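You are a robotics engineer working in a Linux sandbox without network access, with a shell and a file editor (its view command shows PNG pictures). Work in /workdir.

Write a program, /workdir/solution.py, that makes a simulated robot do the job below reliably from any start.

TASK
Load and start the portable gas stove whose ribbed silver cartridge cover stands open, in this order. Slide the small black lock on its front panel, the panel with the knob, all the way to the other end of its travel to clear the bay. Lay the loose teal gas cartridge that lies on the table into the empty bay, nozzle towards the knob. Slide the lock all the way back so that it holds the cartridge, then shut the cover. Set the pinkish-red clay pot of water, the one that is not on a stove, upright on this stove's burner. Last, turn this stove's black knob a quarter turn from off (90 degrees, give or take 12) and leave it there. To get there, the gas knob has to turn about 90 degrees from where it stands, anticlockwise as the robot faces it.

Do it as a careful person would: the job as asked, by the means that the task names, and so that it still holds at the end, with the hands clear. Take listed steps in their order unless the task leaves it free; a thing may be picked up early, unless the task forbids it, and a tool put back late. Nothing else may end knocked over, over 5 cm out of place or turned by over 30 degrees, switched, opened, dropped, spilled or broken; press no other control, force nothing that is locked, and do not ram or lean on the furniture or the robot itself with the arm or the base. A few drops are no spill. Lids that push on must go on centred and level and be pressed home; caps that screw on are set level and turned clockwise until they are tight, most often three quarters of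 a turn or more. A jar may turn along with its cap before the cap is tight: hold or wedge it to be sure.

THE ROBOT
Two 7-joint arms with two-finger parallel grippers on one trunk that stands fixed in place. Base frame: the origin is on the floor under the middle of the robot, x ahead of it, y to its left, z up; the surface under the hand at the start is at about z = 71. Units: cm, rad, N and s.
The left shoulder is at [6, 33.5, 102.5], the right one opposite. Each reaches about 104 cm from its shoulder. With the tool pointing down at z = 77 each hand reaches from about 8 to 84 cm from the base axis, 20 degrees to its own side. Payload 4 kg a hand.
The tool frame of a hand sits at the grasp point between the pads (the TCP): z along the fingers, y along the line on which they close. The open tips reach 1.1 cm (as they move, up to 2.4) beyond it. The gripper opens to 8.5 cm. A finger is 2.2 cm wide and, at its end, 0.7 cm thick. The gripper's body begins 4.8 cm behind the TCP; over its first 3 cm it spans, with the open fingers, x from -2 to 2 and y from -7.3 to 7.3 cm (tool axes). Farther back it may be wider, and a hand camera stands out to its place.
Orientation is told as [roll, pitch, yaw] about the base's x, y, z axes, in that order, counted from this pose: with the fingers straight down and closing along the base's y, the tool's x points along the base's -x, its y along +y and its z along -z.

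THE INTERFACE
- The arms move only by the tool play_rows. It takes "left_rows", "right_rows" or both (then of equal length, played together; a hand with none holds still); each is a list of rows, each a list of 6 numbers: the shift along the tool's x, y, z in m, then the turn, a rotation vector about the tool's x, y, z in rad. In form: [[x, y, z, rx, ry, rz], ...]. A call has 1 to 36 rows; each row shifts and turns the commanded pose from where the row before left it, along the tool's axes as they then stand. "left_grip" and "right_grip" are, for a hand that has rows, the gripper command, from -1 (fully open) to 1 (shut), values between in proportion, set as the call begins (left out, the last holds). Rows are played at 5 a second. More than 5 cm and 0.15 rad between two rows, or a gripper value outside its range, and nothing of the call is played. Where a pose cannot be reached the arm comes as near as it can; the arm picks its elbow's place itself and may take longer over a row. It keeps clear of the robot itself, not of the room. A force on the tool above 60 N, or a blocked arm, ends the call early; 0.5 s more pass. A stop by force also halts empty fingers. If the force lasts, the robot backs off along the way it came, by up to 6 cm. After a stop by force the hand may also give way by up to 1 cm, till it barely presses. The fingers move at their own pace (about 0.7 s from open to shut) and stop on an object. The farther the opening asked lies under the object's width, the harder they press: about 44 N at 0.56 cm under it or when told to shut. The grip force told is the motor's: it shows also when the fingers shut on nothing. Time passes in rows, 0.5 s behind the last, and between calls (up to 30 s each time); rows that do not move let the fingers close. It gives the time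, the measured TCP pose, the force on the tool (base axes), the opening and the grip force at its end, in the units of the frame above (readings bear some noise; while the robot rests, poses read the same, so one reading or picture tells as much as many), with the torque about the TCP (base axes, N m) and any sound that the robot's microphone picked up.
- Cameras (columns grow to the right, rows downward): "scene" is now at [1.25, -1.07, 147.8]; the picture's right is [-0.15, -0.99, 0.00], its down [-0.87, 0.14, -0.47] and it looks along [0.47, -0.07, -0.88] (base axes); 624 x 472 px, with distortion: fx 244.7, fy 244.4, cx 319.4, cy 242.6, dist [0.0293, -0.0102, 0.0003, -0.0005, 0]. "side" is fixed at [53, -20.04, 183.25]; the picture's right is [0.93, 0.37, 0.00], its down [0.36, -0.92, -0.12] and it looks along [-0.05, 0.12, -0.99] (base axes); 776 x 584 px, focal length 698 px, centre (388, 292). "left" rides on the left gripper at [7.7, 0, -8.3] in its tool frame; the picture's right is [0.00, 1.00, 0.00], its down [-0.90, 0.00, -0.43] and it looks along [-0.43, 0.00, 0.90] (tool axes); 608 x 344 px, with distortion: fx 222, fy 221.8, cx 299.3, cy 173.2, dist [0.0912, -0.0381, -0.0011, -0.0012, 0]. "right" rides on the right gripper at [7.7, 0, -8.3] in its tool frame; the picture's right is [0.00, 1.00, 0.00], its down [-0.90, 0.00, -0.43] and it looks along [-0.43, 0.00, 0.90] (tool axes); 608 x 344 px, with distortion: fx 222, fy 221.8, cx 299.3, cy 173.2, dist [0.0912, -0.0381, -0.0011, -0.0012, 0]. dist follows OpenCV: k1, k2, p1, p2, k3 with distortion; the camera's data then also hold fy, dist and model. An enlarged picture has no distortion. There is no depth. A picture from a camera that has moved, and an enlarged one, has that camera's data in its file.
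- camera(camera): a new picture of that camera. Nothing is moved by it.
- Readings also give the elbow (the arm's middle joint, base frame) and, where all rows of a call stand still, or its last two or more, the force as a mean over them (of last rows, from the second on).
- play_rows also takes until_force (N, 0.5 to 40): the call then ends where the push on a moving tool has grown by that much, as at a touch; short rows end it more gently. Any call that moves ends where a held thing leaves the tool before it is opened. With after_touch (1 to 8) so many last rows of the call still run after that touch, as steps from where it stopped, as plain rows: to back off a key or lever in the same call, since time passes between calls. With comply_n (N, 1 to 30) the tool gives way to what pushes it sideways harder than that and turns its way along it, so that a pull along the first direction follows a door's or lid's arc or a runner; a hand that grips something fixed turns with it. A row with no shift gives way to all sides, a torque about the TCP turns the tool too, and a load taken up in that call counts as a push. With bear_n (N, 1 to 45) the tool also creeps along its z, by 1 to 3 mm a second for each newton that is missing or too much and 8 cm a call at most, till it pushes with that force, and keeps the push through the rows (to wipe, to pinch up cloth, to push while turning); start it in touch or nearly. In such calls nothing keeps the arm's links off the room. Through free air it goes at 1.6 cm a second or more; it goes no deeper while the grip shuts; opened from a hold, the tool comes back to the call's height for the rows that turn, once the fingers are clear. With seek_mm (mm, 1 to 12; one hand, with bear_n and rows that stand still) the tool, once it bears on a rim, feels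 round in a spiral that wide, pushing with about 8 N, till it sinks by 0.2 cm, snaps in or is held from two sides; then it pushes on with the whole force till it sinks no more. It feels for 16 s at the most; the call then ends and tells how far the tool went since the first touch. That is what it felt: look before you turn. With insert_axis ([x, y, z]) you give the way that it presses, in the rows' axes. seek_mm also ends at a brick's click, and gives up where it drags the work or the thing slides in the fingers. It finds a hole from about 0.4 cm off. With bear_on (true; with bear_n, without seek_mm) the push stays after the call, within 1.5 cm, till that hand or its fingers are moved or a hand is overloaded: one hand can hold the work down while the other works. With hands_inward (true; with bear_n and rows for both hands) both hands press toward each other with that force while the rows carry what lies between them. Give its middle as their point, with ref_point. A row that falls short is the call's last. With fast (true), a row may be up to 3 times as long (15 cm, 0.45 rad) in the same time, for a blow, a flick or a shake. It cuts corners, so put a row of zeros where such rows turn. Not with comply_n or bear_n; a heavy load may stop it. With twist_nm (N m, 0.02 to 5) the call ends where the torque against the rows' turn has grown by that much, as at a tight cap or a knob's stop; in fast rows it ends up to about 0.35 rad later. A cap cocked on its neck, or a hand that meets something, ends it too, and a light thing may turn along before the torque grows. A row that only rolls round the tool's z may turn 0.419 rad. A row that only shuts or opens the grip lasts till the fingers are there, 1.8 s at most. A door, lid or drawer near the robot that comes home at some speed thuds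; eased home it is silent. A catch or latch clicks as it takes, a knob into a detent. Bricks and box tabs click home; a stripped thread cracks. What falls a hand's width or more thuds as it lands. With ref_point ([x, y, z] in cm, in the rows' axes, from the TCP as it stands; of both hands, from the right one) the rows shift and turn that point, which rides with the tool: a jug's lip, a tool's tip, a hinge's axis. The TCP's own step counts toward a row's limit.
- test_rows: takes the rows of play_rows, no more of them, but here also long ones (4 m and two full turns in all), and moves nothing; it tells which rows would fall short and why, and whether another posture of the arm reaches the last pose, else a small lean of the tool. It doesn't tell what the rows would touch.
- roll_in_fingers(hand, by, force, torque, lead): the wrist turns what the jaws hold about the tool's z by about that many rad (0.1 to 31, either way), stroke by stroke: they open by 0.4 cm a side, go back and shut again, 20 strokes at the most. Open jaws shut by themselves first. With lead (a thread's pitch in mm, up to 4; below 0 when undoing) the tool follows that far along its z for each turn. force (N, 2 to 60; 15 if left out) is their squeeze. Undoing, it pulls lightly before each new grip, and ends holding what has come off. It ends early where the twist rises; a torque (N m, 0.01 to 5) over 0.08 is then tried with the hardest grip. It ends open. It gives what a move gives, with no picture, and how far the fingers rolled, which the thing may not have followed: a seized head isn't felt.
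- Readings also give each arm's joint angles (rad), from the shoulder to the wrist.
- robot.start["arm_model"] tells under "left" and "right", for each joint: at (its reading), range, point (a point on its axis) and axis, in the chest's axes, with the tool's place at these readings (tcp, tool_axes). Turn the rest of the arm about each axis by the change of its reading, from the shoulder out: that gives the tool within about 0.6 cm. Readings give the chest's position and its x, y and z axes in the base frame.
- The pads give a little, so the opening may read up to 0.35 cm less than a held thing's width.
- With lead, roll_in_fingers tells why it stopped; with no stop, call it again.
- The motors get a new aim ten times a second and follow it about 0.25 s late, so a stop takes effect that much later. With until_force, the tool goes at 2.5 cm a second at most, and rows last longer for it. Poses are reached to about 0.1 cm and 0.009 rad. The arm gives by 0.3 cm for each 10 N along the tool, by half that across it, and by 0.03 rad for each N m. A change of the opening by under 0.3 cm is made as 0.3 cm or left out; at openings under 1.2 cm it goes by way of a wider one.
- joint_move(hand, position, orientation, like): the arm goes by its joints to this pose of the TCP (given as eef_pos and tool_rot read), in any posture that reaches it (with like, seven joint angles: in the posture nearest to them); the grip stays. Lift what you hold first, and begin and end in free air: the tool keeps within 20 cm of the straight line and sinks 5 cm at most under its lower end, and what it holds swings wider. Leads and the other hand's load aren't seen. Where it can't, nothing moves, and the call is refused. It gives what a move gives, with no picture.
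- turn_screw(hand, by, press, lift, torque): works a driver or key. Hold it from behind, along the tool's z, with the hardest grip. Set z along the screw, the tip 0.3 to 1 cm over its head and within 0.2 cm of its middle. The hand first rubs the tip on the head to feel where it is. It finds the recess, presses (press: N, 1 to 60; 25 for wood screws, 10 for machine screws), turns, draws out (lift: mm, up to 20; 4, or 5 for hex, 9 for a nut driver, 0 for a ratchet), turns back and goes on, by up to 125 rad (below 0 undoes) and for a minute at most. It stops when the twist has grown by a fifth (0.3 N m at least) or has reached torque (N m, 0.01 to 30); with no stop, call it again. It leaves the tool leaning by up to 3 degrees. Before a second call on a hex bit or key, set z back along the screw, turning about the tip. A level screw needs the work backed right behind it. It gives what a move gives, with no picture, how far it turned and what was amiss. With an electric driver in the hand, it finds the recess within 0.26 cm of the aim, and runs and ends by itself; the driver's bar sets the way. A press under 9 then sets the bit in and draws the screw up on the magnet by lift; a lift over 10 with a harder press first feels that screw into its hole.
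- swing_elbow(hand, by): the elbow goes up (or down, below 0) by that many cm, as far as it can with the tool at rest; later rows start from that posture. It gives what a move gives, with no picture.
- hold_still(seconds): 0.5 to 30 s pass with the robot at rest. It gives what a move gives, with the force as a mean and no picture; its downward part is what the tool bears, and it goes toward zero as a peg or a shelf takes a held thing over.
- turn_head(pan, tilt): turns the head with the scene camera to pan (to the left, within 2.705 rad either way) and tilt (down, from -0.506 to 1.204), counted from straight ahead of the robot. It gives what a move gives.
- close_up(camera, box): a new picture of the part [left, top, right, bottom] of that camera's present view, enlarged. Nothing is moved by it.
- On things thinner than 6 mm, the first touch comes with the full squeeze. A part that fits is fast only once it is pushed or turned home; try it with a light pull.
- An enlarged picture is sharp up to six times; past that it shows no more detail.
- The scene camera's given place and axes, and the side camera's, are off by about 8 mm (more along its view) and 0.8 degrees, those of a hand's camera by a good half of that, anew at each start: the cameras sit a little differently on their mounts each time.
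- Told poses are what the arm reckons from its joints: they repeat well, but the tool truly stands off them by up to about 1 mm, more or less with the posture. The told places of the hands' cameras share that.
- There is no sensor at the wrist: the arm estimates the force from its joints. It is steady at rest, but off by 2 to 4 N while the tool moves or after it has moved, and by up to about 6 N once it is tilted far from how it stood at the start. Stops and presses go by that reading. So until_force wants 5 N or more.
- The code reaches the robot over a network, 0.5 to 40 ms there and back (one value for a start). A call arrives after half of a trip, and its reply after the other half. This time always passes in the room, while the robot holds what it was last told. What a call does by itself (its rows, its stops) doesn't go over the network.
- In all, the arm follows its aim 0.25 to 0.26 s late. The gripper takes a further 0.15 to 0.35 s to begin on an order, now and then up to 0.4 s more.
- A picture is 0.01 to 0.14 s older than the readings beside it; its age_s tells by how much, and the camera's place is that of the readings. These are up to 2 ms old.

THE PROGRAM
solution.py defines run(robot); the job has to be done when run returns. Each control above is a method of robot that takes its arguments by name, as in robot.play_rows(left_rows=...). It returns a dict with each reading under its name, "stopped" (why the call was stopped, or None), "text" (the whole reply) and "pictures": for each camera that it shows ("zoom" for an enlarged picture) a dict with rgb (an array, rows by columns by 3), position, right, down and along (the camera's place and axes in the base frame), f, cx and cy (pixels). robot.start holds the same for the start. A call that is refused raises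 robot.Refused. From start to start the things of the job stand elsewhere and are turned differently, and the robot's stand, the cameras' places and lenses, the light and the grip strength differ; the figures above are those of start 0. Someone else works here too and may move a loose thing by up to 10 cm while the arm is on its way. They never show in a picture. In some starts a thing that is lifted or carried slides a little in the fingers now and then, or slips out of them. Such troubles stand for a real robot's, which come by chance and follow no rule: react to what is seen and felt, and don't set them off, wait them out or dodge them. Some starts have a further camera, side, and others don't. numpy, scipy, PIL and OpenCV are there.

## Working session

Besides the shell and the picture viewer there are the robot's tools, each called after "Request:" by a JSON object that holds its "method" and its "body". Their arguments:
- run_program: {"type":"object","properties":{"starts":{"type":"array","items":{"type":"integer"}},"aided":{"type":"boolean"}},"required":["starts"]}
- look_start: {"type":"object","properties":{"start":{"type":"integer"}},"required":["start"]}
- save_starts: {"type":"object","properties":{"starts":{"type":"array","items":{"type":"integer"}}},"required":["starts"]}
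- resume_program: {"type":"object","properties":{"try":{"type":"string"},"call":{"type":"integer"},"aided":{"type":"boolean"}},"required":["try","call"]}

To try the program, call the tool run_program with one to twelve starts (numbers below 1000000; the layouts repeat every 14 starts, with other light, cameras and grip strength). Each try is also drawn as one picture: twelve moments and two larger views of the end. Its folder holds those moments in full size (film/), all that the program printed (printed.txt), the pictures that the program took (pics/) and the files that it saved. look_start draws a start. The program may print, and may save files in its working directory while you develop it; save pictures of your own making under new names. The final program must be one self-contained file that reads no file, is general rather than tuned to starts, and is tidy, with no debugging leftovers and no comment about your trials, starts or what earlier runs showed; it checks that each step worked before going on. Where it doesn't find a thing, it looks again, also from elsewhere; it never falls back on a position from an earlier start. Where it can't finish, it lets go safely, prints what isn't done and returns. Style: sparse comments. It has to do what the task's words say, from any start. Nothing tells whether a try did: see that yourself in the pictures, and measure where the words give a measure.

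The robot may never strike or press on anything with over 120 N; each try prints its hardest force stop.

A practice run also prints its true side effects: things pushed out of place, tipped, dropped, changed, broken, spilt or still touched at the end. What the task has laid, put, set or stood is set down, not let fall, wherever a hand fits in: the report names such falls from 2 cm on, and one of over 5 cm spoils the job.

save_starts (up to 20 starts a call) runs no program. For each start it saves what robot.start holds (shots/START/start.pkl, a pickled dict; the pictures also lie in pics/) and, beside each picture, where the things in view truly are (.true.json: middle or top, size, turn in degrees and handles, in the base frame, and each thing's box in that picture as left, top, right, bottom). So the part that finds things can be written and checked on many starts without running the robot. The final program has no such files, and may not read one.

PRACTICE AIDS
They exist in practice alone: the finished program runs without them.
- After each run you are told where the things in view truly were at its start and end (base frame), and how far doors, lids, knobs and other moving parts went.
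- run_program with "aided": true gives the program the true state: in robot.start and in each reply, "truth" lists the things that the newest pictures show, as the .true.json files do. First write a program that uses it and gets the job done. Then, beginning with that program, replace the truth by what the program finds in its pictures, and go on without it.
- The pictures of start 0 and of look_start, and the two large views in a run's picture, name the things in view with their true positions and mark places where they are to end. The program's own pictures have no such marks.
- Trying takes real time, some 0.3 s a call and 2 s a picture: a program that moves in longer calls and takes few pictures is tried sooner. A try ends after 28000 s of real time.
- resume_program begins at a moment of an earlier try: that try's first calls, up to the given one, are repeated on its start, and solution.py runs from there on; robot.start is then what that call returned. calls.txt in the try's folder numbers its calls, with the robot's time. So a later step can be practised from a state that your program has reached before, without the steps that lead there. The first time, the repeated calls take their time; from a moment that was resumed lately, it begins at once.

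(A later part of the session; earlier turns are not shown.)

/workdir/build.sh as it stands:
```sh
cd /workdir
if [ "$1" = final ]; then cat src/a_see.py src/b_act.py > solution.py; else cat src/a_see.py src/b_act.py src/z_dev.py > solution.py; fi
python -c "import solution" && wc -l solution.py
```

Request:
{"method": "run_program", "body": {"starts": [501,502,503,504,505,506,507,508,509,510,511,512], "aided": false}}

```text
start 501: the program ran to its end; ended at 250 s after 154 calls; force stops 0; side effects: none; picture: runs/064_start501/film.png
truly, at the start (base frame, cm): cartridge lock middle [43.9, 6.1, 78.2], slid to 4.2 (shut 0.0, open 4.2); gas cartridge middle [52.8, -17.0, 74.2], turned -90.0 degrees; first stove cartridge bay top [51.1, 4.2, 72.9], turned -86.0 degrees; cartridge cover middle [51.8, -4.2, 77.3], turned to 100.0 degrees (shut 0.0, open 100.0); clay pot middle [90.4, -13.7, 74.5], turned -80.0 degrees; first stove burner top [48.7, 21.2, 80.9], turned -86.0 degrees; gas knob middle [36.0, 2.9, 76.1], turned to 0.0 degrees (shut 0.0, open 100.0); wind guard middle [48.7, 21.2, 80.9], turned -86.0 degrees; gas stove middle [49.0, 16.4, 76.0], turned -86.0 degrees; folded hand towel middle [46.1, 43.1, 72.2], its own corners [[36.7, 48.3, 71.3], [36.6, 47.5, 71.9], [35.7, 46.6, 72.4], [37.3, 48.3, 73.0]], 27% lying open; wooden pestle middle [48.1, 67.2, 85.1], turned -100.0 degrees
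truly, at the end (base frame, cm): cartridge lock middle [43.9, 6.1, 78.2], slid to 4.2 (shut 0.0, open 4.2); gas cartridge middle [51.6, 4.6, 76.2], turned -86.0 degrees; first stove cartridge bay top [51.1, 4.2, 72.9], turned -86.0 degrees; cartridge cover middle [51.2, 2.7, 78.9], turned to -0.0 degrees (shut 0.0, open 100.0); clay pot middle [49.1, 21.4, 84.4], turned -155.0 degrees; first stove burner top [48.7, 21.2, 80.9], turned -86.0 degrees; gas knob middle [36.0, 2.9, 76.1], turned to 89.6 degrees (shut 0.0, open 100.0); wooden pestle middle [48.1, 67.2, 85.1], turned -100.0 degrees; folded hand towel middle [46.1, 43.1, 72.2], its own corners [[36.7, 48.3, 71.3], [36.6, 47.5, 71.9], [35.7, 46.6, 72.4], [37.3, 48.3, 73.0]], 27% lying open; wind guard middle [48.7, 21.2, 80.9], turned -86.0 degrees; wooden mortar middle [46.7, 70.4, 79.4], turned -50.0 degrees
truly, parts that move: cartridge lock slides from 0 (shut) to 42 (open) mm: 42 at the start, -0 to 42 on the way, 42 at the end; cartridge cover turns from 0 (shut) to 100 (open) degrees: 100 at the start, -0 to 100 on the way, -0 at the end; gas knob turns from 0 (shut) to 100 (open) degrees: 0 at the start, 0 to 89.6 on the way, 89.6 at the end
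Done.

start 502: the program ran to its end; ended at 279 s after 174 calls; force stops 0; side effects: none; picture: runs/064_start502/film.png
truly, at the start (base frame, cm): cartridge lock middle [43.9, 6.1, 78.2], slid to 4.2 (shut 0.0, open 4.2); gas cartridge middle [52.8, -17.0, 74.2], turned -90.0 degrees; first stove cartridge bay top [51.1, 4.2, 72.9], turned -86.0 degrees; cartridge cover middle [51.8, -4.2, 77.3], turned to 100.0 degrees (shut 0.0, open 100.0); clay pot middle [84.0, -25.3, 74.5], turned -117.0 degrees; first stove burner top [48.7, 21.2, 80.9], turned -86.0 degrees; gas knob middle [36.0, 2.9, 76.1], turned to 0.0 degrees (shut 0.0, open 100.0); wind guard middle [48.7, 21.2, 80.9], turned -86.0 degrees; gas stove middle [49.0, 16.4, 76.0], turned -86.0 degrees; folded hand towel middle [46.1, 43.1, 72.2], its own corners [[36.7, 48.3, 71.3], [36.6, 47.5, 71.9], [35.7, 46.6, 72.4], [37.3, 48.3, 73.0]], 27% lying open
truly, at the end (base frame, cm): cartridge lock middle [43.9, 6.1, 78.2], slid to 4.2 (shut 0.0, open 4.2); gas cartridge middle [51.2, 3.9, 76.2], turned -86.0 degrees; first stove cartridge bay top [51.1, 4.2, 72.9], turned -86.0 degrees; cartridge cover middle [51.2, 2.7, 78.9], turned to -0.0 degrees (shut 0.0, open 100.0); clay pot middle [49.0, 21.3, 84.4], turned -167.0 degrees; first stove burner top [48.7, 21.2, 80.9], turned -86.0 degrees; gas knob middle [36.0, 2.9, 76.1], turned to 90.5 degrees (shut 0.0, open 100.0); wooden pestle middle [48.1, 67.2, 85.1], turned -100.0 degrees; folded hand towel middle [46.1, 43.1, 72.2], its own corners [[36.7, 48.3, 71.3], [36.6, 47.5, 71.9], [35.7, 46.6, 72.4], [37.3, 48.3, 73.0]], 27% lying open; wind guard middle [48.7, 21.2, 80.9], turned -86.0 degrees; wooden mortar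 middle [46.7, 70.4, 79.4], turned -50.0 degrees
truly, parts that move: cartridge lock slides from 0 (shut) to 42 (open) mm: 42 at the start, -0 to 42 on the way, 42 at the end; cartridge cover turns from 0 (shut) to 100 (open) degrees: 100 at the start, -0 to 100 on the way, -0 at the end; gas knob turns from 0 (shut) to 100 (open) degrees: 0 at the start, 0 to 90.5 on the way, 90.5 at the end
Done.

start 503: the program ran to its end; ended at 249 s after 156 calls; force stops 0; side effects: none; picture: runs/064_start503/film.png
truly, at the start (base frame, cm): cartridge lock middle [48.9, 6.1, 78.2], slid to 4.2 (shut 0.0, open 4.2); gas cartridge middle [57.9, -17.0, 74.2], turned -90.0 degrees; first stove cartridge bay top [56.1, 4.2, 72.9], turned -85.0 degrees; cartridge cover middle [56.8, -4.2, 77.3], turned to 100.0 degrees (shut 0.0, open 100.0); clay pot middle [84.8, -17.1, 74.5], turned 8.0 degrees; first stove burner top [53.7, 21.2, 80.9], turned -85.0 degrees; gas knob middle [41.0, 2.9, 76.1], turned to 0.0 degrees (shut 0.0, open 100.0); wind guard middle [53.7, 21.2, 80.9], turned -85.0 degrees; gas stove middle [54.0, 16.4, 76.0], turned -85.0 degrees
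truly, at the end (base frame, cm): cartridge lock middle [48.9, 6.0, 78.2], slid to 4.2 (shut 0.0, open 4.2); gas cartridge middle [56.6, 4.2, 76.2], turned -86.0 degrees; first stove cartridge bay top [56.1, 4.2, 72.9], turned -85.0 degrees; cartridge cover middle [56.2, 2.7, 78.9], turned to -0.0 degrees (shut 0.0, open 100.0); clay pot middle [54.2, 21.3, 84.4], turned -26.0 degrees; first stove burner top [53.7, 21.2, 80.9], turned -85.0 degrees; gas knob middle [41.0, 2.9, 76.1], turned to 89.2 degrees (shut 0.0, open 100.0); wooden pestle middle [53.1, 67.2, 85.1], turned -100.0 degrees; folded hand towel middle [51.1, 43.1, 72.2], its own corners [[41.7, 48.3, 71.3], [41.6, 47.5, 71.9], [40.7, 46.6, 72.4], [42.3, 48.4, 73.0]], 27% lying open; wind guard middle [53.7, 21.2, 80.9], turned -85.0 degrees
truly, parts that move: cartridge lock slides from 0 (shut) to 42 (open) mm: 42 at the start, -0 to 42 on the way, 42 at the end; cartridge cover turns from 0 (shut) to 100 (open) degrees: 100 at the start, -0 to 100 on the way, -0 at the end; gas knob turns from 0 (shut) to 100 (open) degrees: 0 at the start, 0 to 89.2 on the way, 89.2 at the end
Done.

start 504: the program ran to its end; ended at 259 s after 167 calls; force stops 0; side effects: none; picture: runs/064_start504/film.png
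truly, at the start (base frame, cm): cartridge lock middle [43.9, 6.1, 78.2], slid to 4.2 (shut 0.0, open 4.2); gas cartridge middle [52.8, -17.0, 74.2], turned -90.0 degrees; first stove cartridge bay top [51.1, 4.2, 72.9], turned -86.0 degrees; cartridge cover middle [51.8, -4.2, 77.3], turned to 100.0 degrees (shut 0.0, open 100.0); clay pot middle [81.6, -16.5, 74.5], turned -175.0 degrees; first stove burner top [48.7, 21.2, 80.9], turned -86.0 degrees; gas knob middle [36.0, 2.9, 76.1], turned to 0.0 degrees (shut 0.0, open 100.0); wind guard middle [48.7, 21.2, 80.9], turned -86.0 degrees; gas stove middle [49.0, 16.4, 76.0], turned -86.0 degrees; folded hand towel middle [46.1, 43.1, 72.2], its own corners [[36.7, 48.3, 71.3], [36.6, 47.5, 71.9], [35.7, 46.6, 72.4], [37.3, 48.3, 73.0]], 27% lying open
truly, at the end (base frame, cm): cartridge lock middle [43.9, 6.1, 78.2], slid to 4.2 (shut 0.0, open 4.2); gas cartridge middle [51.5, 4.7, 76.2], turned -86.0 degrees; first stove cartridge bay top [51.1, 4.2, 72.9], turned -86.0 degrees; cartridge cover middle [51.2, 2.7, 78.9], turned to -0.0 degrees (shut 0.0, open 100.0); clay pot middle [48.2, 21.5, 84.4], turned 153.0 degrees; first stove burner top [48.7, 21.2, 80.9], turned -86.0 degrees; gas knob middle [36.0, 2.9, 76.1], turned to 91.2 degrees (shut 0.0, open 100.0); wooden pestle middle [48.1, 67.2, 85.1], turned -100.0 degrees; folded hand towel middle [46.1, 43.1, 72.2], its own corners [[36.7, 48.3, 71.3], [36.6, 47.5, 71.9], [35.7, 46.6, 72.4], [37.3, 48.3, 73.0]], 27% lying open; wind guard middle [48.7, 21.2, 80.9], turned -86.0 degrees; wooden mortar middle [46.7, 70.4, 79.4], turned -50.0 degrees
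truly, parts that move: cartridge lock slides from 0 (shut) to 42 (open) mm: 42 at the start, -0 to 42 on the way, 42 at the end; cartridge cover turns from 0 (shut) to 100 (open) degrees: 100 at the start, -0 to 100 on the way, -0 at the end; gas knob turns from 0 (shut) to 100 (open) degrees: 0 at the start, 0 to 91.2 on the way, 91.2 at the end
Done.

start 505: the program ran to its end; ended at 257 s after 155 calls; force stops 0; side effects: none; picture: runs/064_start505/film.png
truly, at the start (base frame, cm): cartridge lock middle [38.9, 11.1, 78.2], slid to 4.2 (shut 0.0, open 4.2); gas cartridge middle [47.8, -12.0, 74.2], turned -90.0 degrees; first stove cartridge bay top [46.1, 9.2, 72.9], turned -86.0 degrees; cartridge cover middle [46.8, 0.8, 77.3], turned to 100.0 degrees (shut 0.0, open 100.0); clay pot middle [84.1, -15.3, 74.5], turned 48.0 degrees; first stove burner top [43.7, 26.2, 80.9], turned -86.0 degrees; gas knob middle [31.0, 7.9, 76.1], turned to 0.0 degrees (shut 0.0, open 100.0); wind guard middle [43.7, 26.2, 80.9], turned -86.0 degrees; gas stove middle [44.0, 21.4, 76.0], turned -86.0 degrees; folded hand towel middle [41.1, 48.1, 72.2], its own corners [[31.7, 53.3, 71.3], [31.6, 52.5, 71.9], [30.7, 51.6, 72.4], [32.3, 53.3, 73.0]], 27% lying open
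truly, at the end (base frame, cm): cartridge lock middle [38.9, 11.1, 78.2], slid to 4.2 (shut 0.0, open 4.2); gas cartridge middle [46.0, 8.8, 76.2], turned -86.0 degrees; first stove cartridge bay top [46.1, 9.2, 72.9], turned -86.0 degrees; cartridge cover middle [46.2, 7.7, 78.9], turned to -0.0 degrees (shut 0.0, open 100.0); clay pot middle [44.4, 25.9, 84.4], turned 5.0 degrees; first stove burner top [43.7, 26.2, 80.9], turned -86.0 degrees; gas knob middle [31.0, 7.9, 76.1], turned to 91.8 degrees (shut 0.0, open 100.0); wind guard middle [43.7, 26.2, 80.9], turned -86.0 degrees; wooden pestle middle [43.1, 72.2, 85.1], turned -100.0 degrees; folded hand towel middle [41.1, 48.1, 72.2], its own corners [[31.7, 53.3, 71.3], [31.6, 52.5, 71.9], [30.7, 51.6, 72.4], [32.3, 53.3, 73.0]], 27% lying open; gas stove middle [44.0, 21.4, 76.0], turned -86.0 degrees
truly, parts that move: cartridge lock slides from 0 (shut) to 42 (open) mm: 42 at the start, -0 to 42 on the way, 42 at the end; cartridge cover turns from 0 (shut) to 100 (open) degrees: 100 at the start, -0 to 100 on the way, -0 at the end; gas knob turns from 0 (shut) to 100 (open) degrees: 0 at the start, 0 to 91.8 on the way, 91.8 at the end
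Done.

start 506: the program ran to its end; ended at 256 s after 155 calls; force stops 0; side effects: none; picture: runs/064_start506/film.png
truly, at the start (base frame, cm): cartridge lock middle [38.9, 6.1, 78.2], slid to 4.2 (shut 0.0, open 4.2); gas cartridge middle [47.8, -17.0, 74.2], turned -90.0 degrees; first stove cartridge bay top [46.1, 4.2, 72.9], turned -86.0 degrees; cartridge cover middle [46.8, -4.2, 77.3], turned to 100.0 degrees (shut 0.0, open 100.0); clay pot middle [82.1, -16.6, 74.5], turned -143.0 degrees; first stove burner top [43.7, 21.2, 80.9], turned -86.0 degrees; gas knob middle [31.0, 2.9, 76.1], turned to 0.0 degrees (shut 0.0, open 100.0); wind guard middle [43.7, 21.2, 80.9], turned -86.0 degrees; gas stove middle [44.0, 16.4, 76.0], turned -86.0 degrees; folded hand towel middle [41.1, 43.1, 72.2], its own corners [[31.7, 48.3, 71.3], [31.6, 47.5, 71.9], [30.7, 46.6, 72.4], [32.3, 48.3, 73.0]], 27% lying open
truly, at the end (base frame, cm): cartridge lock middle [38.9, 6.0, 78.2], slid to 4.2 (shut 0.0, open 4.2); gas cartridge middle [46.4, 3.8, 76.2], turned -85.0 degrees; first stove cartridge bay top [46.2, 4.2, 72.9], turned -85.0 degrees; cartridge cover middle [46.2, 2.7, 78.9], turned to -0.0 degrees (shut 0.0, open 100.0); clay pot middle [44.4, 21.0, 84.4], turned -178.0 degrees; first stove burner top [43.7, 21.1, 80.9], turned -85.0 degrees; gas knob middle [31.0, 2.9, 76.1], turned to 90.7 degrees (shut 0.0, open 100.0); wooden pestle middle [43.1, 67.2, 85.1], turned -100.0 degrees; folded hand towel middle [41.1, 43.1, 72.2], its own corners [[31.7, 48.3, 71.3], [31.6, 47.5, 71.9], [30.7, 46.6, 72.4], [32.3, 48.3, 73.0]], 27% lying open; wind guard middle [43.7, 21.1, 80.9], turned -85.0 degrees; wooden mortar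 middle [41.7, 70.4, 79.4], turned -50.0 degrees
truly, parts that move: cartridge lock slides from 0 (shut) to 42 (open) mm: 42 at the start, -0 to 42 on the way, 42 at the end; cartridge cover turns from 0 (shut) to 100 (open) degrees: 100 at the start, -0 to 100 on the way, -0 at the end; gas knob turns from 0 (shut) to 100 (open) degrees: 0 at the start, 0 to 90.7 on the way, 90.7 at the end
Done.

start 507: the program ran to its end; ended at 250 s after 154 calls; force stops 0; side effects: none; picture: runs/064_start507/film.png
truly, at the start (base frame, cm): cartridge lock middle [38.9, 11.1, 78.2], slid to 4.2 (shut 0.0, open 4.2); gas cartridge middle [47.8, -12.0, 74.2], turned -90.0 degrees; first stove cartridge bay top [46.1, 9.2, 72.9], turned -86.0 degrees; cartridge cover middle [46.8, 0.8, 77.3], turned to 100.0 degrees (shut 0.0, open 100.0); clay pot middle [80.1, -14.2, 74.5], turned -83.0 degrees; first stove burner top [43.7, 26.2, 80.9], turned -86.0 degrees; gas knob middle [31.0, 7.9, 76.1], turned to 0.0 degrees (shut 0.0, open 100.0); wind guard middle [43.7, 26.2, 80.9], turned -86.0 degrees; gas stove middle [44.0, 21.4, 76.0], turned -86.0 degrees; folded hand towel middle [41.1, 48.1, 72.2], its own corners [[31.7, 53.3, 71.3], [31.6, 52.5, 71.9], [30.7, 51.6, 72.4], [32.3, 53.3, 73.0]], 27% lying open
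truly, at the end (base frame, cm): cartridge lock middle [38.9, 11.1, 78.2], slid to 4.2 (shut 0.0, open 4.2); gas cartridge middle [46.1, 9.5, 76.2], turned -85.0 degrees; first stove cartridge bay top [46.1, 9.2, 72.9], turned -85.0 degrees; cartridge cover middle [46.2, 7.7, 78.9], turned to -0.0 degrees (shut 0.0, open 100.0); clay pot middle [43.6, 26.4, 84.4], turned -156.0 degrees; first stove burner top [43.7, 26.2, 80.9], turned -85.0 degrees; gas knob middle [31.0, 7.9, 76.1], turned to 91.4 degrees (shut 0.0, open 100.0); wind guard middle [43.7, 26.2, 80.9], turned -86.0 degrees; wooden pestle middle [43.1, 72.2, 85.1], turned -100.0 degrees; folded hand towel middle [41.1, 48.1, 72.2], its own corners [[31.7, 53.3, 71.3], [31.6, 52.5, 71.9], [30.7, 51.6, 72.4], [32.3, 53.3, 73.0]], 27% lying open; gas stove middle [44.0, 21.4, 76.0], turned -85.0 degrees
truly, parts that move: cartridge lock slides from 0 (shut) to 42 (open) mm: 42 at the start, -0 to 42 on the way, 42 at the end; cartridge cover turns from 0 (shut) to 100 (open) degrees: 100 at the start, -0 to 100 on the way, -0 at the end; gas knob turns from 0 (shut) to 100 (open) degrees: 0 at the start, 0 to 91.5 on the way, 91.4 at the end
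Done.

start 508: the program ran to its end; ended at 265 s after 159 calls; force stops 0; side effects: none; picture: runs/064_start508/film.png
truly, at the start (base frame, cm): cartridge lock middle [43.9, 6.1, 78.2], slid to 4.2 (shut 0.0, open 4.2); gas cartridge middle [52.8, -17.0, 74.2], turned -90.0 degrees; first stove cartridge bay top [51.1, 4.2, 72.9], turned -86.0 degrees; cartridge cover middle [51.8, -4.2, 77.3], turned to 100.0 degrees (shut 0.0, open 100.0); clay pot middle [90.9, -0.3, 74.5], turned -78.0 degrees; first stove burner top [48.7, 21.2, 80.9], turned -86.0 degrees; gas knob middle [36.0, 2.9, 76.1], turned to 0.0 degrees (shut 0.0, open 100.0); wind guard middle [48.7, 21.2, 80.9], turned -86.0 degrees; gas stove middle [49.0, 16.4, 76.0], turned -86.0 degrees; folded hand towel middle [46.1, 43.1, 72.2], its own corners [[36.7, 48.3, 71.3], [36.6, 47.5, 71.9], [35.7, 46.6, 72.4], [37.3, 48.3, 73.0]], 27% lying open; wooden pestle middle [48.1, 67.2, 85.1], turned -100.0 degrees
truly, at the end (base frame, cm): cartridge lock middle [43.9, 6.1, 78.2], slid to 4.2 (shut 0.0, open 4.2); gas cartridge middle [51.5, 4.6, 76.2], turned -86.0 degrees; first stove cartridge bay top [51.1, 4.2, 72.9], turned -86.0 degrees; cartridge cover middle [51.2, 2.7, 78.9], turned to -0.0 degrees (shut 0.0, open 100.0); clay pot middle [48.9, 21.3, 84.4], turned -69.0 degrees; first stove burner top [48.7, 21.2, 80.9], turned -86.0 degrees; gas knob middle [36.0, 2.9, 76.1], turned to 89.7 degrees (shut 0.0, open 100.0); wooden pestle middle [48.1, 67.2, 85.1], turned -100.0 degrees; folded hand towel middle [46.1, 43.1, 72.2], its own corners [[36.7, 48.3, 71.3], [36.6, 47.5, 71.9], [35.7, 46.6, 72.4], [37.3, 48.3, 73.0]], 27% lying open; wind guard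 middle [48.7, 21.2, 80.9], turned -86.0 degrees; wooden mortar middle [46.7, 70.4, 79.4], turned -50.0 degrees
truly, parts that move: cartridge lock slides from 0 (shut) to 42 (open) mm: 42 at the start, -0 to 42 on the way, 42 at the end; cartridge cover turns from 0 (shut) to 100 (open) degrees: 100 at the start, -0 to 100 on the way, -0 at the end; gas knob turns from 0 (shut) to 100 (open) degrees: 0 at the start, 0 to 89.7 on the way, 89.7 at the end
Done.

start 509: the program ran to its end; ended at 267 s after 160 calls; force stops 0; side effects: none; picture: runs/064_start509/film.png
truly, at the start (base frame, cm): cartridge lock middle [43.9, 1.1, 78.2], slid to 4.2 (shut 0.0, open 4.2); gas cartridge middle [52.8, -22.0, 74.2], turned -90.0 degrees; first stove cartridge bay top [51.1, -0.8, 72.9], turned -86.0 degrees; cartridge cover middle [51.8, -9.2, 77.3], turned to 100.0 degrees (shut 0.0, open 100.0); clay pot middle [89.8, -7.0, 74.5], turned -174.0 degrees; first stove burner top [48.7, 16.2, 80.9], turned -86.0 degrees; gas knob middle [36.0, -2.1, 76.1], turned to 0.0 degrees (shut 0.0, open 100.0); wind guard middle [48.7, 16.2, 80.9], turned -86.0 degrees; gas stove middle [49.0, 11.4, 76.0], turned -86.0 degrees; folded hand towel middle [46.1, 38.1, 72.2], its own corners [[36.7, 43.3, 71.3], [36.6, 42.5, 71.9], [35.7, 41.6, 72.4], [37.3, 43.3, 73.0]], 27% lying open
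truly, at the end (base frame, cm): cartridge lock middle [43.9, 1.0, 78.2], slid to 4.2 (shut 0.0, open 4.2); gas cartridge middle [51.6, -0.4, 76.2], turned -85.0 degrees; first stove cartridge bay top [51.2, -0.8, 72.9], turned -85.0 degrees; cartridge cover middle [51.2, -2.3, 78.9], turned to -0.0 degrees (shut 0.0, open 100.0); clay pot middle [48.8, 16.2, 84.4], turned 154.0 degrees; first stove burner top [48.7, 16.1, 80.9], turned -85.0 degrees; gas knob middle [36.0, -2.2, 76.1], turned to 92.6 degrees (shut 0.0, open 100.0); wooden pestle middle [48.1, 62.2, 85.1], turned -100.0 degrees; wooden mortar middle [46.7, 65.4, 79.4], turned -50.0 degrees; folded hand towel middle [46.1, 38.1, 72.2], its own corners [[36.7, 43.3, 71.3], [36.6, 42.5, 71.9], [35.7, 41.6, 72.4], [37.3, 43.3, 73.0]], 27% lying open; chopping board middle [48.1, 62.5, 72.9], turned -90.0 degrees; wind guard middle [48.7, 16.1, 80.9], turned -85.0 degrees
truly, parts that move: cartridge lock slides from 0 (shut) to 42 (open) mm: 42 at the start, -0 to 42 on the way, 42 at the end; cartridge cover turns from 0 (shut) to 100 (open) degrees: 100 at the start, -0 to 100 on the way, -0 at the end; gas knob turns from 0 (shut) to 100 (open) degrees: 0 at the start, 0 to 92.6 on the way, 92.6 at the end
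Done.

start 510: the program ran to its end; ended at 260 s after 155 calls; force stops 0; side effects: none; picture: runs/064_start510/film.png
truly, at the start (base frame, cm): cartridge lock middle [43.9, 11.1, 78.2], slid to 4.2 (shut 0.0, open 4.2); gas cartridge middle [52.8, -12.0, 74.2], turned -90.0 degrees; first stove cartridge bay top [51.1, 9.2, 72.9], turned -86.0 degrees; cartridge cover middle [51.8, 0.8, 77.3], turned to 100.0 degrees (shut 0.0, open 100.0); clay pot middle [88.4, -17.5, 74.5], turned -151.0 degrees; first stove burner top [48.7, 26.2, 80.9], turned -86.0 degrees; gas knob middle [36.0, 7.9, 76.1], turned to 0.0 degrees (shut 0.0, open 100.0); wind guard middle [48.7, 26.2, 80.9], turned -86.0 degrees; gas stove middle [49.0, 21.4, 76.0], turned -86.0 degrees; folded hand towel middle [46.1, 48.1, 72.2], its own corners [[36.7, 53.3, 71.3], [36.6, 52.5, 71.9], [35.7, 51.6, 72.4], [37.3, 53.3, 73.0]], 27% lying open
truly, at the end (base frame, cm): cartridge lock middle [43.9, 11.1, 78.2], slid to 4.2 (shut 0.0, open 4.2); gas cartridge middle [51.4, 9.5, 76.2], turned -86.0 degrees; first stove cartridge bay top [51.1, 9.2, 72.9], turned -86.0 degrees; cartridge cover middle [51.2, 7.7, 78.9], turned to -0.0 degrees (shut 0.0, open 100.0); clay pot middle [48.2, 26.6, 84.4], turned 177.0 degrees; first stove burner top [48.7, 26.2, 80.9], turned -86.0 degrees; gas knob middle [36.0, 7.9, 76.1], turned to 91.3 degrees (shut 0.0, open 100.0); wind guard middle [48.7, 26.2, 80.9], turned -86.0 degrees; wooden pestle middle [48.1, 72.2, 85.1], turned -100.0 degrees; folded hand towel middle [46.1, 48.1, 72.2], its own corners [[36.7, 53.3, 71.3], [36.6, 52.5, 71.9], [35.7, 51.6, 72.4], [37.3, 53.3, 73.0]], 27% lying open; gas stove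 middle [49.0, 21.4, 76.0], turned -86.0 degrees
truly, parts that move: cartridge lock slides from 0 (shut) to 42 (open) mm: 42 at the start, -0 to 42 on the way, 42 at the end; cartridge cover turns from 0 (shut) to 100 (open) degrees: 100 at the start, -0 to 100 on the way, -0 at the end; gas knob turns from 0 (shut) to 100 (open) degrees: 0 at the start, 0 to 91.3 on the way, 91.3 at the end
Done.

start 511: the program ran to its end; ended at 256 s after 155 calls; force stops 0; side effects: none; picture: runs/064_start511/film.png
truly, at the start (base frame, cm): cartridge lock middle [43.9, 6.1, 78.2], slid to 4.2 (shut 0.0, open 4.2); gas cartridge middle [52.9, -17.0, 74.2], turned -90.0 degrees; first stove cartridge bay top [51.1, 4.2, 72.9], turned -85.0 degrees; cartridge cover middle [51.8, -4.2, 77.3], turned to 100.0 degrees (shut 0.0, open 100.0); clay pot middle [91.0, -22.9, 74.5], turned -132.0 degrees; first stove burner top [48.7, 21.2, 80.9], turned -85.0 degrees; gas knob middle [36.0, 2.9, 76.1], turned to 0.0 degrees (shut 0.0, open 100.0); wind guard middle [48.7, 21.2, 80.9], turned -85.0 degrees; gas stove middle [49.0, 16.4, 76.0], turned -85.0 degrees; folded hand towel middle [46.1, 43.1, 72.2], its own corners [[36.7, 48.3, 71.3], [36.6, 47.5, 71.9], [35.7, 46.6, 72.4], [37.3, 48.4, 73.0]], 27% lying open
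truly, at the end (base frame, cm): cartridge lock middle [43.9, 6.1, 78.2], slid to 4.2 (shut 0.0, open 4.2); gas cartridge middle [51.3, 4.6, 76.2], turned -86.0 degrees; first stove cartridge bay top [51.1, 4.2, 72.9], turned -86.0 degrees; cartridge cover middle [51.2, 2.8, 78.9], turned to -0.0 degrees (shut 0.0, open 100.0); clay pot middle [49.6, 20.9, 84.4], turned -178.0 degrees; first stove burner top [48.7, 21.2, 80.9], turned -86.0 degrees; gas knob middle [36.0, 3.0, 76.1], turned to 92.0 degrees (shut 0.0, open 100.0); wooden pestle middle [48.1, 67.2, 85.1], turned -100.0 degrees; folded hand towel middle [46.1, 43.1, 72.2], its own corners [[36.7, 48.3, 71.3], [36.6, 47.5, 71.9], [35.7, 46.6, 72.4], [37.3, 48.4, 73.0]], 27% lying open; wind guard middle [48.7, 21.2, 80.9], turned -86.0 degrees; wooden mortar middle [46.7, 70.4, 79.4], turned -50.0 degrees
truly, parts that move: cartridge lock slides from 0 (shut) to 42 (open) mm: 42 at the start, -0 to 42 on the way, 42 at the end; cartridge cover turns from 0 (shut) to 100 (open) degrees: 100 at the start, -0 to 100 on the way, -0 at the end; gas knob turns from 0 (shut) to 100 (open) degrees: 0 at the start, 0 to 92 on the way, 92 at the end
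Done.

start 512: the program ran to its end; ended at 248 s after 155 calls; force stops 0; side effects: none; picture: runs/064_start512/film.png
truly, at the start (base frame, cm): cartridge lock middle [38.9, 1.1, 78.2], slid to 4.2 (shut 0.0, open 4.2); gas cartridge middle [47.8, -22.0, 74.2], turned -90.0 degrees; first stove cartridge bay top [46.1, -0.8, 72.9], turned -86.0 degrees; cartridge cover middle [46.8, -9.2, 77.3], turned to 100.0 degrees (shut 0.0, open 100.0); clay pot middle [78.1, -24.0, 74.5], turned 178.0 degrees; first stove burner top [43.7, 16.2, 80.9], turned -86.0 degrees; gas knob middle [31.0, -2.1, 76.1], turned to 0.0 degrees (shut 0.0, open 100.0); wind guard middle [43.7, 16.2, 80.9], turned -86.0 degrees; gas stove middle [44.0, 11.4, 76.0], turned -86.0 degrees; folded hand towel middle [41.1, 38.1, 72.2], its own corners [[31.7, 43.3, 71.3], [31.6, 42.5, 71.9], [30.7, 41.6, 72.4], [32.3, 43.3, 73.0]], 27% lying open
truly, at the end (base frame, cm): cartridge lock middle [38.9, 1.1, 78.2], slid to 4.2 (shut 0.0, open 4.2); gas cartridge middle [46.4, -0.4, 76.2], turned -86.0 degrees; first stove cartridge bay top [46.1, -0.8, 72.9], turned -86.0 degrees; cartridge cover middle [46.2, -2.3, 78.9], turned to -0.0 degrees (shut 0.0, open 100.0); clay pot middle [43.9, 16.2, 84.4], turned 129.0 degrees; first stove burner top [43.7, 16.2, 80.9], turned -86.0 degrees; gas knob middle [31.0, -2.1, 76.1], turned to 90.0 degrees (shut 0.0, open 100.0); wooden pestle middle [43.1, 62.2, 85.1], turned -100.0 degrees; wooden mortar middle [41.7, 65.4, 79.4], turned -50.0 degrees; folded hand towel middle [41.1, 38.1, 72.2], its own corners [[31.7, 43.3, 71.3], [31.6, 42.5, 71.9], [30.7, 41.6, 72.4], [32.3, 43.3, 73.0]], 27% lying open; chopping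 board middle [43.1, 62.5, 72.9], turned -90.0 degrees; wind guard middle [43.7, 16.2, 80.9], turned -86.0 degrees; non-slip mat middle [42.8, 61.3, 71.2], turned -90.0 degrees
truly, parts that move: cartridge lock slides from 0 (shut) to 42 (open) mm: 42 at the start, -0 to 42 on the way, 42 at the end; cartridge cover turns from 0 (shut) to 100 (open) degrees: 100 at the start, -0 to 100 on the way, -0 at the end; gas knob turns from 0 (shut) to 100 (open) degrees: 0 at the start, 0 to 90 on the way, 90 at the end
Done.
```

View /workdir/runs/064_start502/film.png

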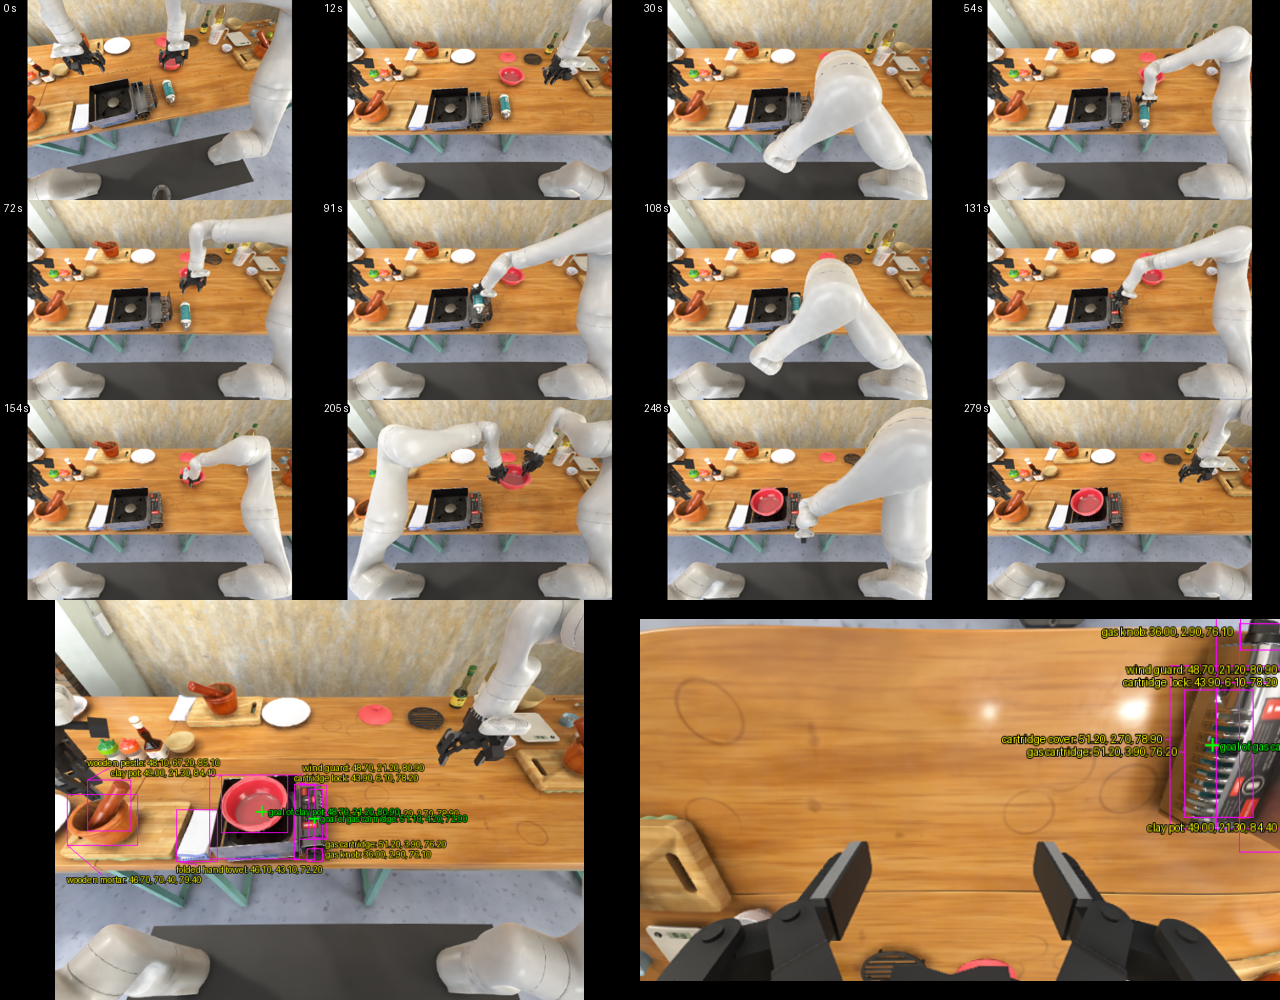

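```bash
cd /workdir; ls runs/064_start502 runs/064_start502/film; ls runs/064_start502/pics | tail -8; for s in 501 502 503 504 505 506 507 508 509 510 511 512; do echo $s $(cat runs/064_start$s/printed.txt | head -3); done; cp solution.py dev/final_v8.py
```

```text
runs/064_start502:
calls.txt
film
film.png
pics
printed.txt
solution.py

runs/064_start502/film:
00_0s.png
01_12s.png
02_30s.png
03_54s.png
04_72s.png
05_91s.png
06_108s.png
07_131s.png
08_154s.png
09_205s.png
10_248s.png
11_279s.png
178_right.json
178_right.png
188_right.json
188_right.png
199_right.json
199_right.png
203_right.json
203_right.png
501 Done.
502 Done.
503 Done.
504 Done.
505 Done.
506 Done.
507 Done.
508 Done.
509 Done.
510 Done.
511 Done.
512 Done.
```

```bash
cd /workdir; sed -n 25,75p runs/064_start502/calls.txt | cut -c1-220
```

```text
25 28.3 s play_rows
26 30.0 s play_rows
27 32.8 s play_rows
28 35.9 s play_rows
29 36.8 s play_rows
30 38.1 s play_rows
31 39.8 s play_rows
32 39.8 s test_rows
33 42.3 s play_rows
34 42.3 s camera
35 43.0 s test_rows
36 46.0 s play_rows
37 46.0 s camera
38 46.4 s test_rows
39 46.4 s test_rows
40 47.9 s play_rows
41 49.4 s play_rows
42 49.5 s camera
43 54.4 s play_rows
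44 56.2 s play_rows
45 57.5 s play_rows
46 57.5 s camera
47 60.7 s play_rows
48 62.0 s play_rows
49 64.3 s play_rows
50 65.8 s play_rows
51 65.8 s test_rows
52 68.5 s play_rows
53 68.5 s camera
54 69.2 s test_rows
55 71.9 s play_rows
56 72.0 s camera
57 72.3 s test_rows
58 72.4 s test_rows
59 73.9 s play_rows
60 75.4 s play_rows
61 75.4 s camera
62 80.3 s play_rows
63 82.2 s play_rows
64 83.5 s play_rows
65 83.5 s camera
66 86.1 s play_rows
67 86.1 s camera
68 89.2 s play_rows
69 89.2 s camera
70 91.1 s play_rows
71 91.1 s camera
72 93.0 s play_rows
73 96.4 s play_rows
74 97.5 s play_rows
75 99.8 s play_rows
```

```bash
cd /workdir; ls runs/064_start502/pics | grep png | tr '\n' ' '; echo; ls runs/064_start504/pics | grep png | tr '\n' ' '; echo;  ls runs/064_start501/pics | grep png | tr '\n' ' '; echo; ls runs/064_start508/pics | grep png | tr '\n' ' '; echo; ls runs/064_start509/pics | grep png | tr '\n' ' '
```

```text
000_left.png 000_right.png 000_scene.png 000_side.png 007_right.png 010_right.png 011_scene.png 015_right.png 018_right.png 022_right.png 027_right.png 041_right.png 044_right.png 050_right.png 055_right.png 064_right.png 068_right.png 073_right.png 078_right.png 081_right.png 083_right.png 086_right.png 096_right.png 110_right.png 120_right.png 121_scene.png 124_right.png 130_right.png 132_right.png 142_right.png 150_right.png 152_right.png 174_right.png 178_right.png 188_right.png 199_right.png 203_right.png 
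000_left.png 000_right.png 000_scene.png 000_side.png 007_right.png 010_right.png 011_scene.png 015_right.png 018_right.png 022_right.png 027_right.png 041_right.png 044_right.png 050_right.png 055_right.png 058_right.png 060_right.png 063_right.png 073_right.png 076_right.png 082_right.png 087_right.png 100_right.png 111_right.png 112_scene.png 115_right.png 121_right.png 123_right.png 133_right.png 141_right.png 143_right.png 166_right.png 170_right.png 180_right.png 191_right.png 196_right.png 
000_left.png 000_right.png 000_scene.png 000_side.png 007_right.png 010_right.png 011_scene.png 015_right.png 018_right.png 022_right.png 027_right.png 041_right.png 044_right.png 050_right.png 055_right.png 058_right.png 060_right.png 062_right.png 072_right.png 086_right.png 096_right.png 097_scene.png 100_right.png 106_right.png 108_right.png 119_right.png 126_right.png 128_right.png 150_right.png 154_right.png 164_right.png 175_right.png 180_right.png 
000_left.png 000_right.png 000_scene.png 000_side.png 007_right.png 010_right.png 011_scene.png 015_right.png 018_right.png 022_right.png 027_right.png 041_right.png 044_right.png 050_right.png 055_right.png 058_right.png 060_right.png 063_right.png 073_right.png 087_right.png 097_right.png 098_scene.png 102_scene.png 105_right.png 111_right.png 113_right.png 124_right.png 132_right.png 135_right.png 157_right.png 161_right.png 171_right.png 182_right.png 187_right.png 
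000_left.png 000_right.png 000_scene.png 000_side.png 007_right.png 009_right.png 010_scene.png 013_right.png 017_right.png 021_right.png 026_right.png 039_right.png 043_right.png 048_right.png 053_right.png 056_right.png 058_right.png 060_right.png 070_right.png 084_right.png 094_right.png 095_scene.png 099_scene.png 102_right.png 108_right.png 110_right.png 123_right.png 131_right.png 133_right.png 155_right.png 159_right.png 169_right.png 180_right.png 185_right.png 
```

```bash
cd /workdir; python - <<'E'
from PIL import Image, ImageDraw
items=[('502','050'),('502','055'),('502','064'),('502','078'),('504','063'),('504','073'),('504','082'),('504','087'),('502','203')]
W,H=456,258
im=Image.new('RGB',(W*3,H*3))
for i,(s,n) in enumerate(items):
    p=Image.open(f'runs/064_start{s}/pics/{n}_right.png').convert('RGB').resize((W,H))
    ImageDraw.Draw(p).text((4,4),f'{s} {n}',fill=(255,255,0))
    im.paste(p,(i%3*W,i//3*H))
im.save('/tmp/m.png')
E
```

```text
(no output)
```

View /tmp/m.png

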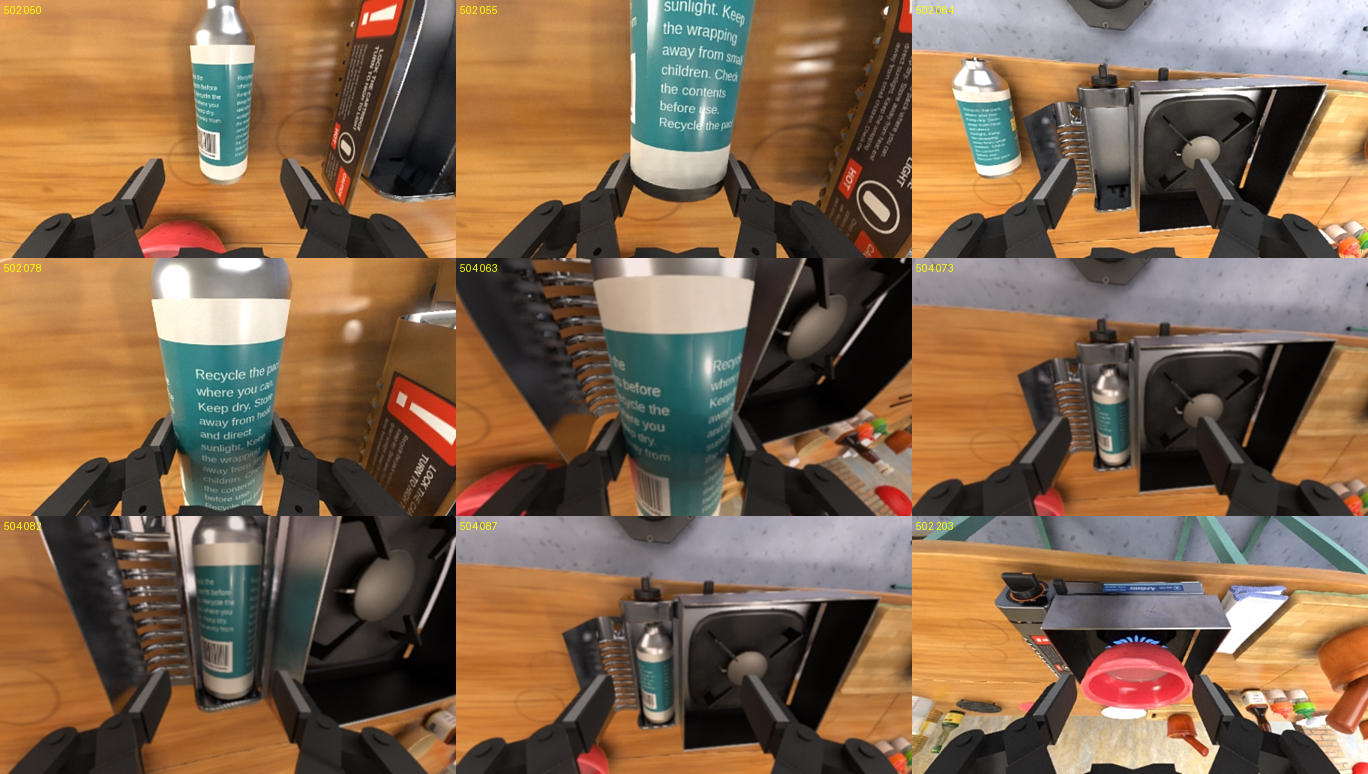

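```bash
cd /workdir; sh build.sh; cat lg; cat dev/r.py
```

```text
1340 solution.py
#!/bin/sh
# lg run from-pattern [count]
cat runs/$1*/log.txt | sed "s/'until_force'/uf/; s/'right_grip': \(-\?[0-9.]\{3,4\}\)[0-9]*/g \1/; s/stopped in row \([0-9]*\) (right hand): the/STOP \1/; s/force on the tool changed by.*/touch/" | sed -n "/${2:-.}/,\$p" | if [ -z "$Q" ]; then sed 's/ q \[[^]]*\]//'; else cat; fi | grep -v "${X:-^$}" | head -${3:-400} | cut -c1-${W:-190}
import pickle,glob,sys,json,time,importlib.util,numpy as np,cv2
from numpy.linalg import inv,norm
from PIL import Image
from scipy.spatial.transform import Rotation as Rot
exec(open('/workdir/src/a_see.py').read()); exec(open('/workdir/src/b_act.py').read())
np.set_printoptions(precision=2,suppress=True,linewidth=170)
def vec(M): return np.r_[M[:3,3],Rot.from_matrix(M[:3,:3]).as_euler('xyz',degrees=True)]
class Run:
    def __init__(s,tag):
        s.dir=sorted(glob.glob(f'/workdir/runs/{tag}*'))[0]; s.calls=pickle.load(open(s.dir+'/calls.pkl','rb'))
        s.cams=[i for i,(n,k,d) in enumerate(s.calls) if n=='camera' and k['camera']=='right']
    def reading(s,i):
        while 'right_tool_rot' not in s.calls[i][2]: i-=1
        return s.calls[i][2]
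    def tool(s,i):
        r=s.reading(i); return at(*r['right_eef_pos'])@turn('xyz',np.degrees(r['right_tool_rot']))@DOWN
    def opening(s,i): return s.reading(i)['right_gripper_width']
    def raw(s,i):
        p=s.calls[i][2]['pictures']; return View(list(p.values())[0],s.tool(i))
    def view(s,i,mount=None):
        v=s.raw(i); v.correct(np.eye(4) if mount is None else mount); v.hide_fingers(s.opening(i)); return v
    def mount(s):
        a,b=s.cams[:2]; return mount_by_pads([s.raw(a),s.raw(b)],[s.opening(a),s.opening(b)])[0]
    def truth(s,i,name):
        for j in list(range(i,-1,-1))+list(range(i,len(s.calls))):
            for o in s.calls[j][2].get('truth') or []:
                if o['name']==name: return o
    def stove(s,i=0):
        c=s.truth(i,'cartridge cover'); g=s.truth(i,'wind guard')['centre']; yaw=np.degrees(np.arcsin(c['axis'][1]))
        b=s.truth(i,'first stove cartridge bay')['top']; yaw=np.degrees(np.arctan2(g[1]-b[1],g[0]-b[0]))-90-np.degrees(np.arctan2(1.06,17.2))
        return at(g[0],g[1],g[2]-9.9)@turn('z',yaw)@at(y=-17.2)
def draw(v,pose=None,outline=None,k=2,im=None):
    if im is None:
        im=cv2.resize(v.rgb,None,fx=k,fy=k,interpolation=cv2.INTER_CUBIC); im=(255*(im/255)**.7).astype(np.uint8)
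        c=cv2.resize(v.clear,None,fx=k,fy=k); im[cv2.Canny(c*255,10,20)>0]=(255,0,255)
    if pose is None: return im
    for e in outline((inv(pose)@v.pose)[:3,3]):
        q,n,f,seen=snap(v,pose,e,3); p=v.project(pose,e.points)
        for a,b,ff,ss in zip(p,q,f,seen):
            if ss: cv2.circle(im,tuple(np.int32(((a+.5)*k-.5)*16)),20,(0,255,0) if ff and norm(a-b)<1.5 else (255,255,0) if ff else (255,0,0),-1,cv2.LINE_AA,4)
    return im
def show(ims,cols=1,out='/tmp/a.png',w=None):
    if w: ims=[cv2.resize(i,(w,int(i.shape[0]*w/i.shape[1])),interpolation=cv2.INTER_AREA) for i in ims]
    H=max(i.shape[0] for i in ims);W=max(i.shape[1] for i in ims)
    M=np.zeros((H*((len(ims)+cols-1)//cols),W*cols,3),np.uint8)
    for j,i in enumerate(ims): M[j//cols*H:j//cols*H+i.shape[0],j%cols*W:j%cols*W+i.shape[1]]=i
    Image.fromarray(M).save(out)
```

Request:
{"method": "run_program", "body": {"starts": [504], "aided": true}}

```text
start 504: the program ran to its end; ended at 248 s after 155 calls; force stops 0; side effects: none; picture: runs/065_start504/film.png
truly, at the start (base frame, cm): cartridge lock middle [43.9, 6.1, 78.2], slid to 4.2 (shut 0.0, open 4.2); gas cartridge middle [52.8, -17.0, 74.2], turned -90.0 degrees; first stove cartridge bay top [51.1, 4.2, 72.9], turned -86.0 degrees; cartridge cover middle [51.8, -4.2, 77.3], turned to 100.0 degrees (shut 0.0, open 100.0); clay pot middle [81.6, -16.5, 74.5], turned -175.0 degrees; first stove burner top [48.7, 21.2, 80.9], turned -86.0 degrees; gas knob middle [36.0, 2.9, 76.1], turned to 0.0 degrees (shut 0.0, open 100.0); wind guard middle [48.7, 21.2, 80.9], turned -86.0 degrees; gas stove middle [49.0, 16.4, 76.0], turned -86.0 degrees; folded hand towel middle [46.1, 43.1, 72.2], its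 own corners [[36.7, 48.3, 71.3], [36.6, 47.5, 71.9], [35.7, 46.6, 72.4], [37.3, 48.3, 73.0]], 27% lying open
truly, at the end (base frame, cm): cartridge lock middle [43.9, 6.1, 78.2], slid to 4.2 (shut 0.0, open 4.2); gas cartridge middle [51.0, 4.5, 76.2], turned -85.0 degrees; first stove cartridge bay top [51.1, 4.2, 72.9], turned -86.0 degrees; cartridge cover middle [51.2, 2.7, 78.9], turned to -0.0 degrees (shut 0.0, open 100.0); clay pot middle [48.1, 21.6, 84.4], turned 153.0 degrees; first stove burner top [48.7, 21.2, 80.9], turned -86.0 degrees; gas knob middle [36.0, 2.9, 76.1], turned to 90.7 degrees (shut 0.0, open 100.0); wooden pestle middle [48.1, 67.2, 85.1], turned -100.0 degrees; folded hand towel middle [46.1, 43.1, 72.2], its own corners [[36.7, 48.3, 71.3], [36.6, 47.5, 71.9], [35.7, 46.6, 72.4], [37.3, 48.3, 73.0]], 27% lying open; wind guard middle [48.7, 21.2, 80.9], turned -86.0 degrees; wooden mortar middle [46.7, 70.4, 79.4], turned -50.0 degrees
truly, parts that move: cartridge lock slides from 0 (shut) to 42 (open) mm: 42 at the start, -0 to 42 on the way, 42 at the end; cartridge cover turns from 0 (shut) to 100 (open) degrees: 100 at the start, -0 to 100 on the way, -0 at the end; gas knob turns from 0 (shut) to 100 (open) degrees: 0 at the start, 0 to 90.7 on the way, 90.7 at the end
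Done.
```

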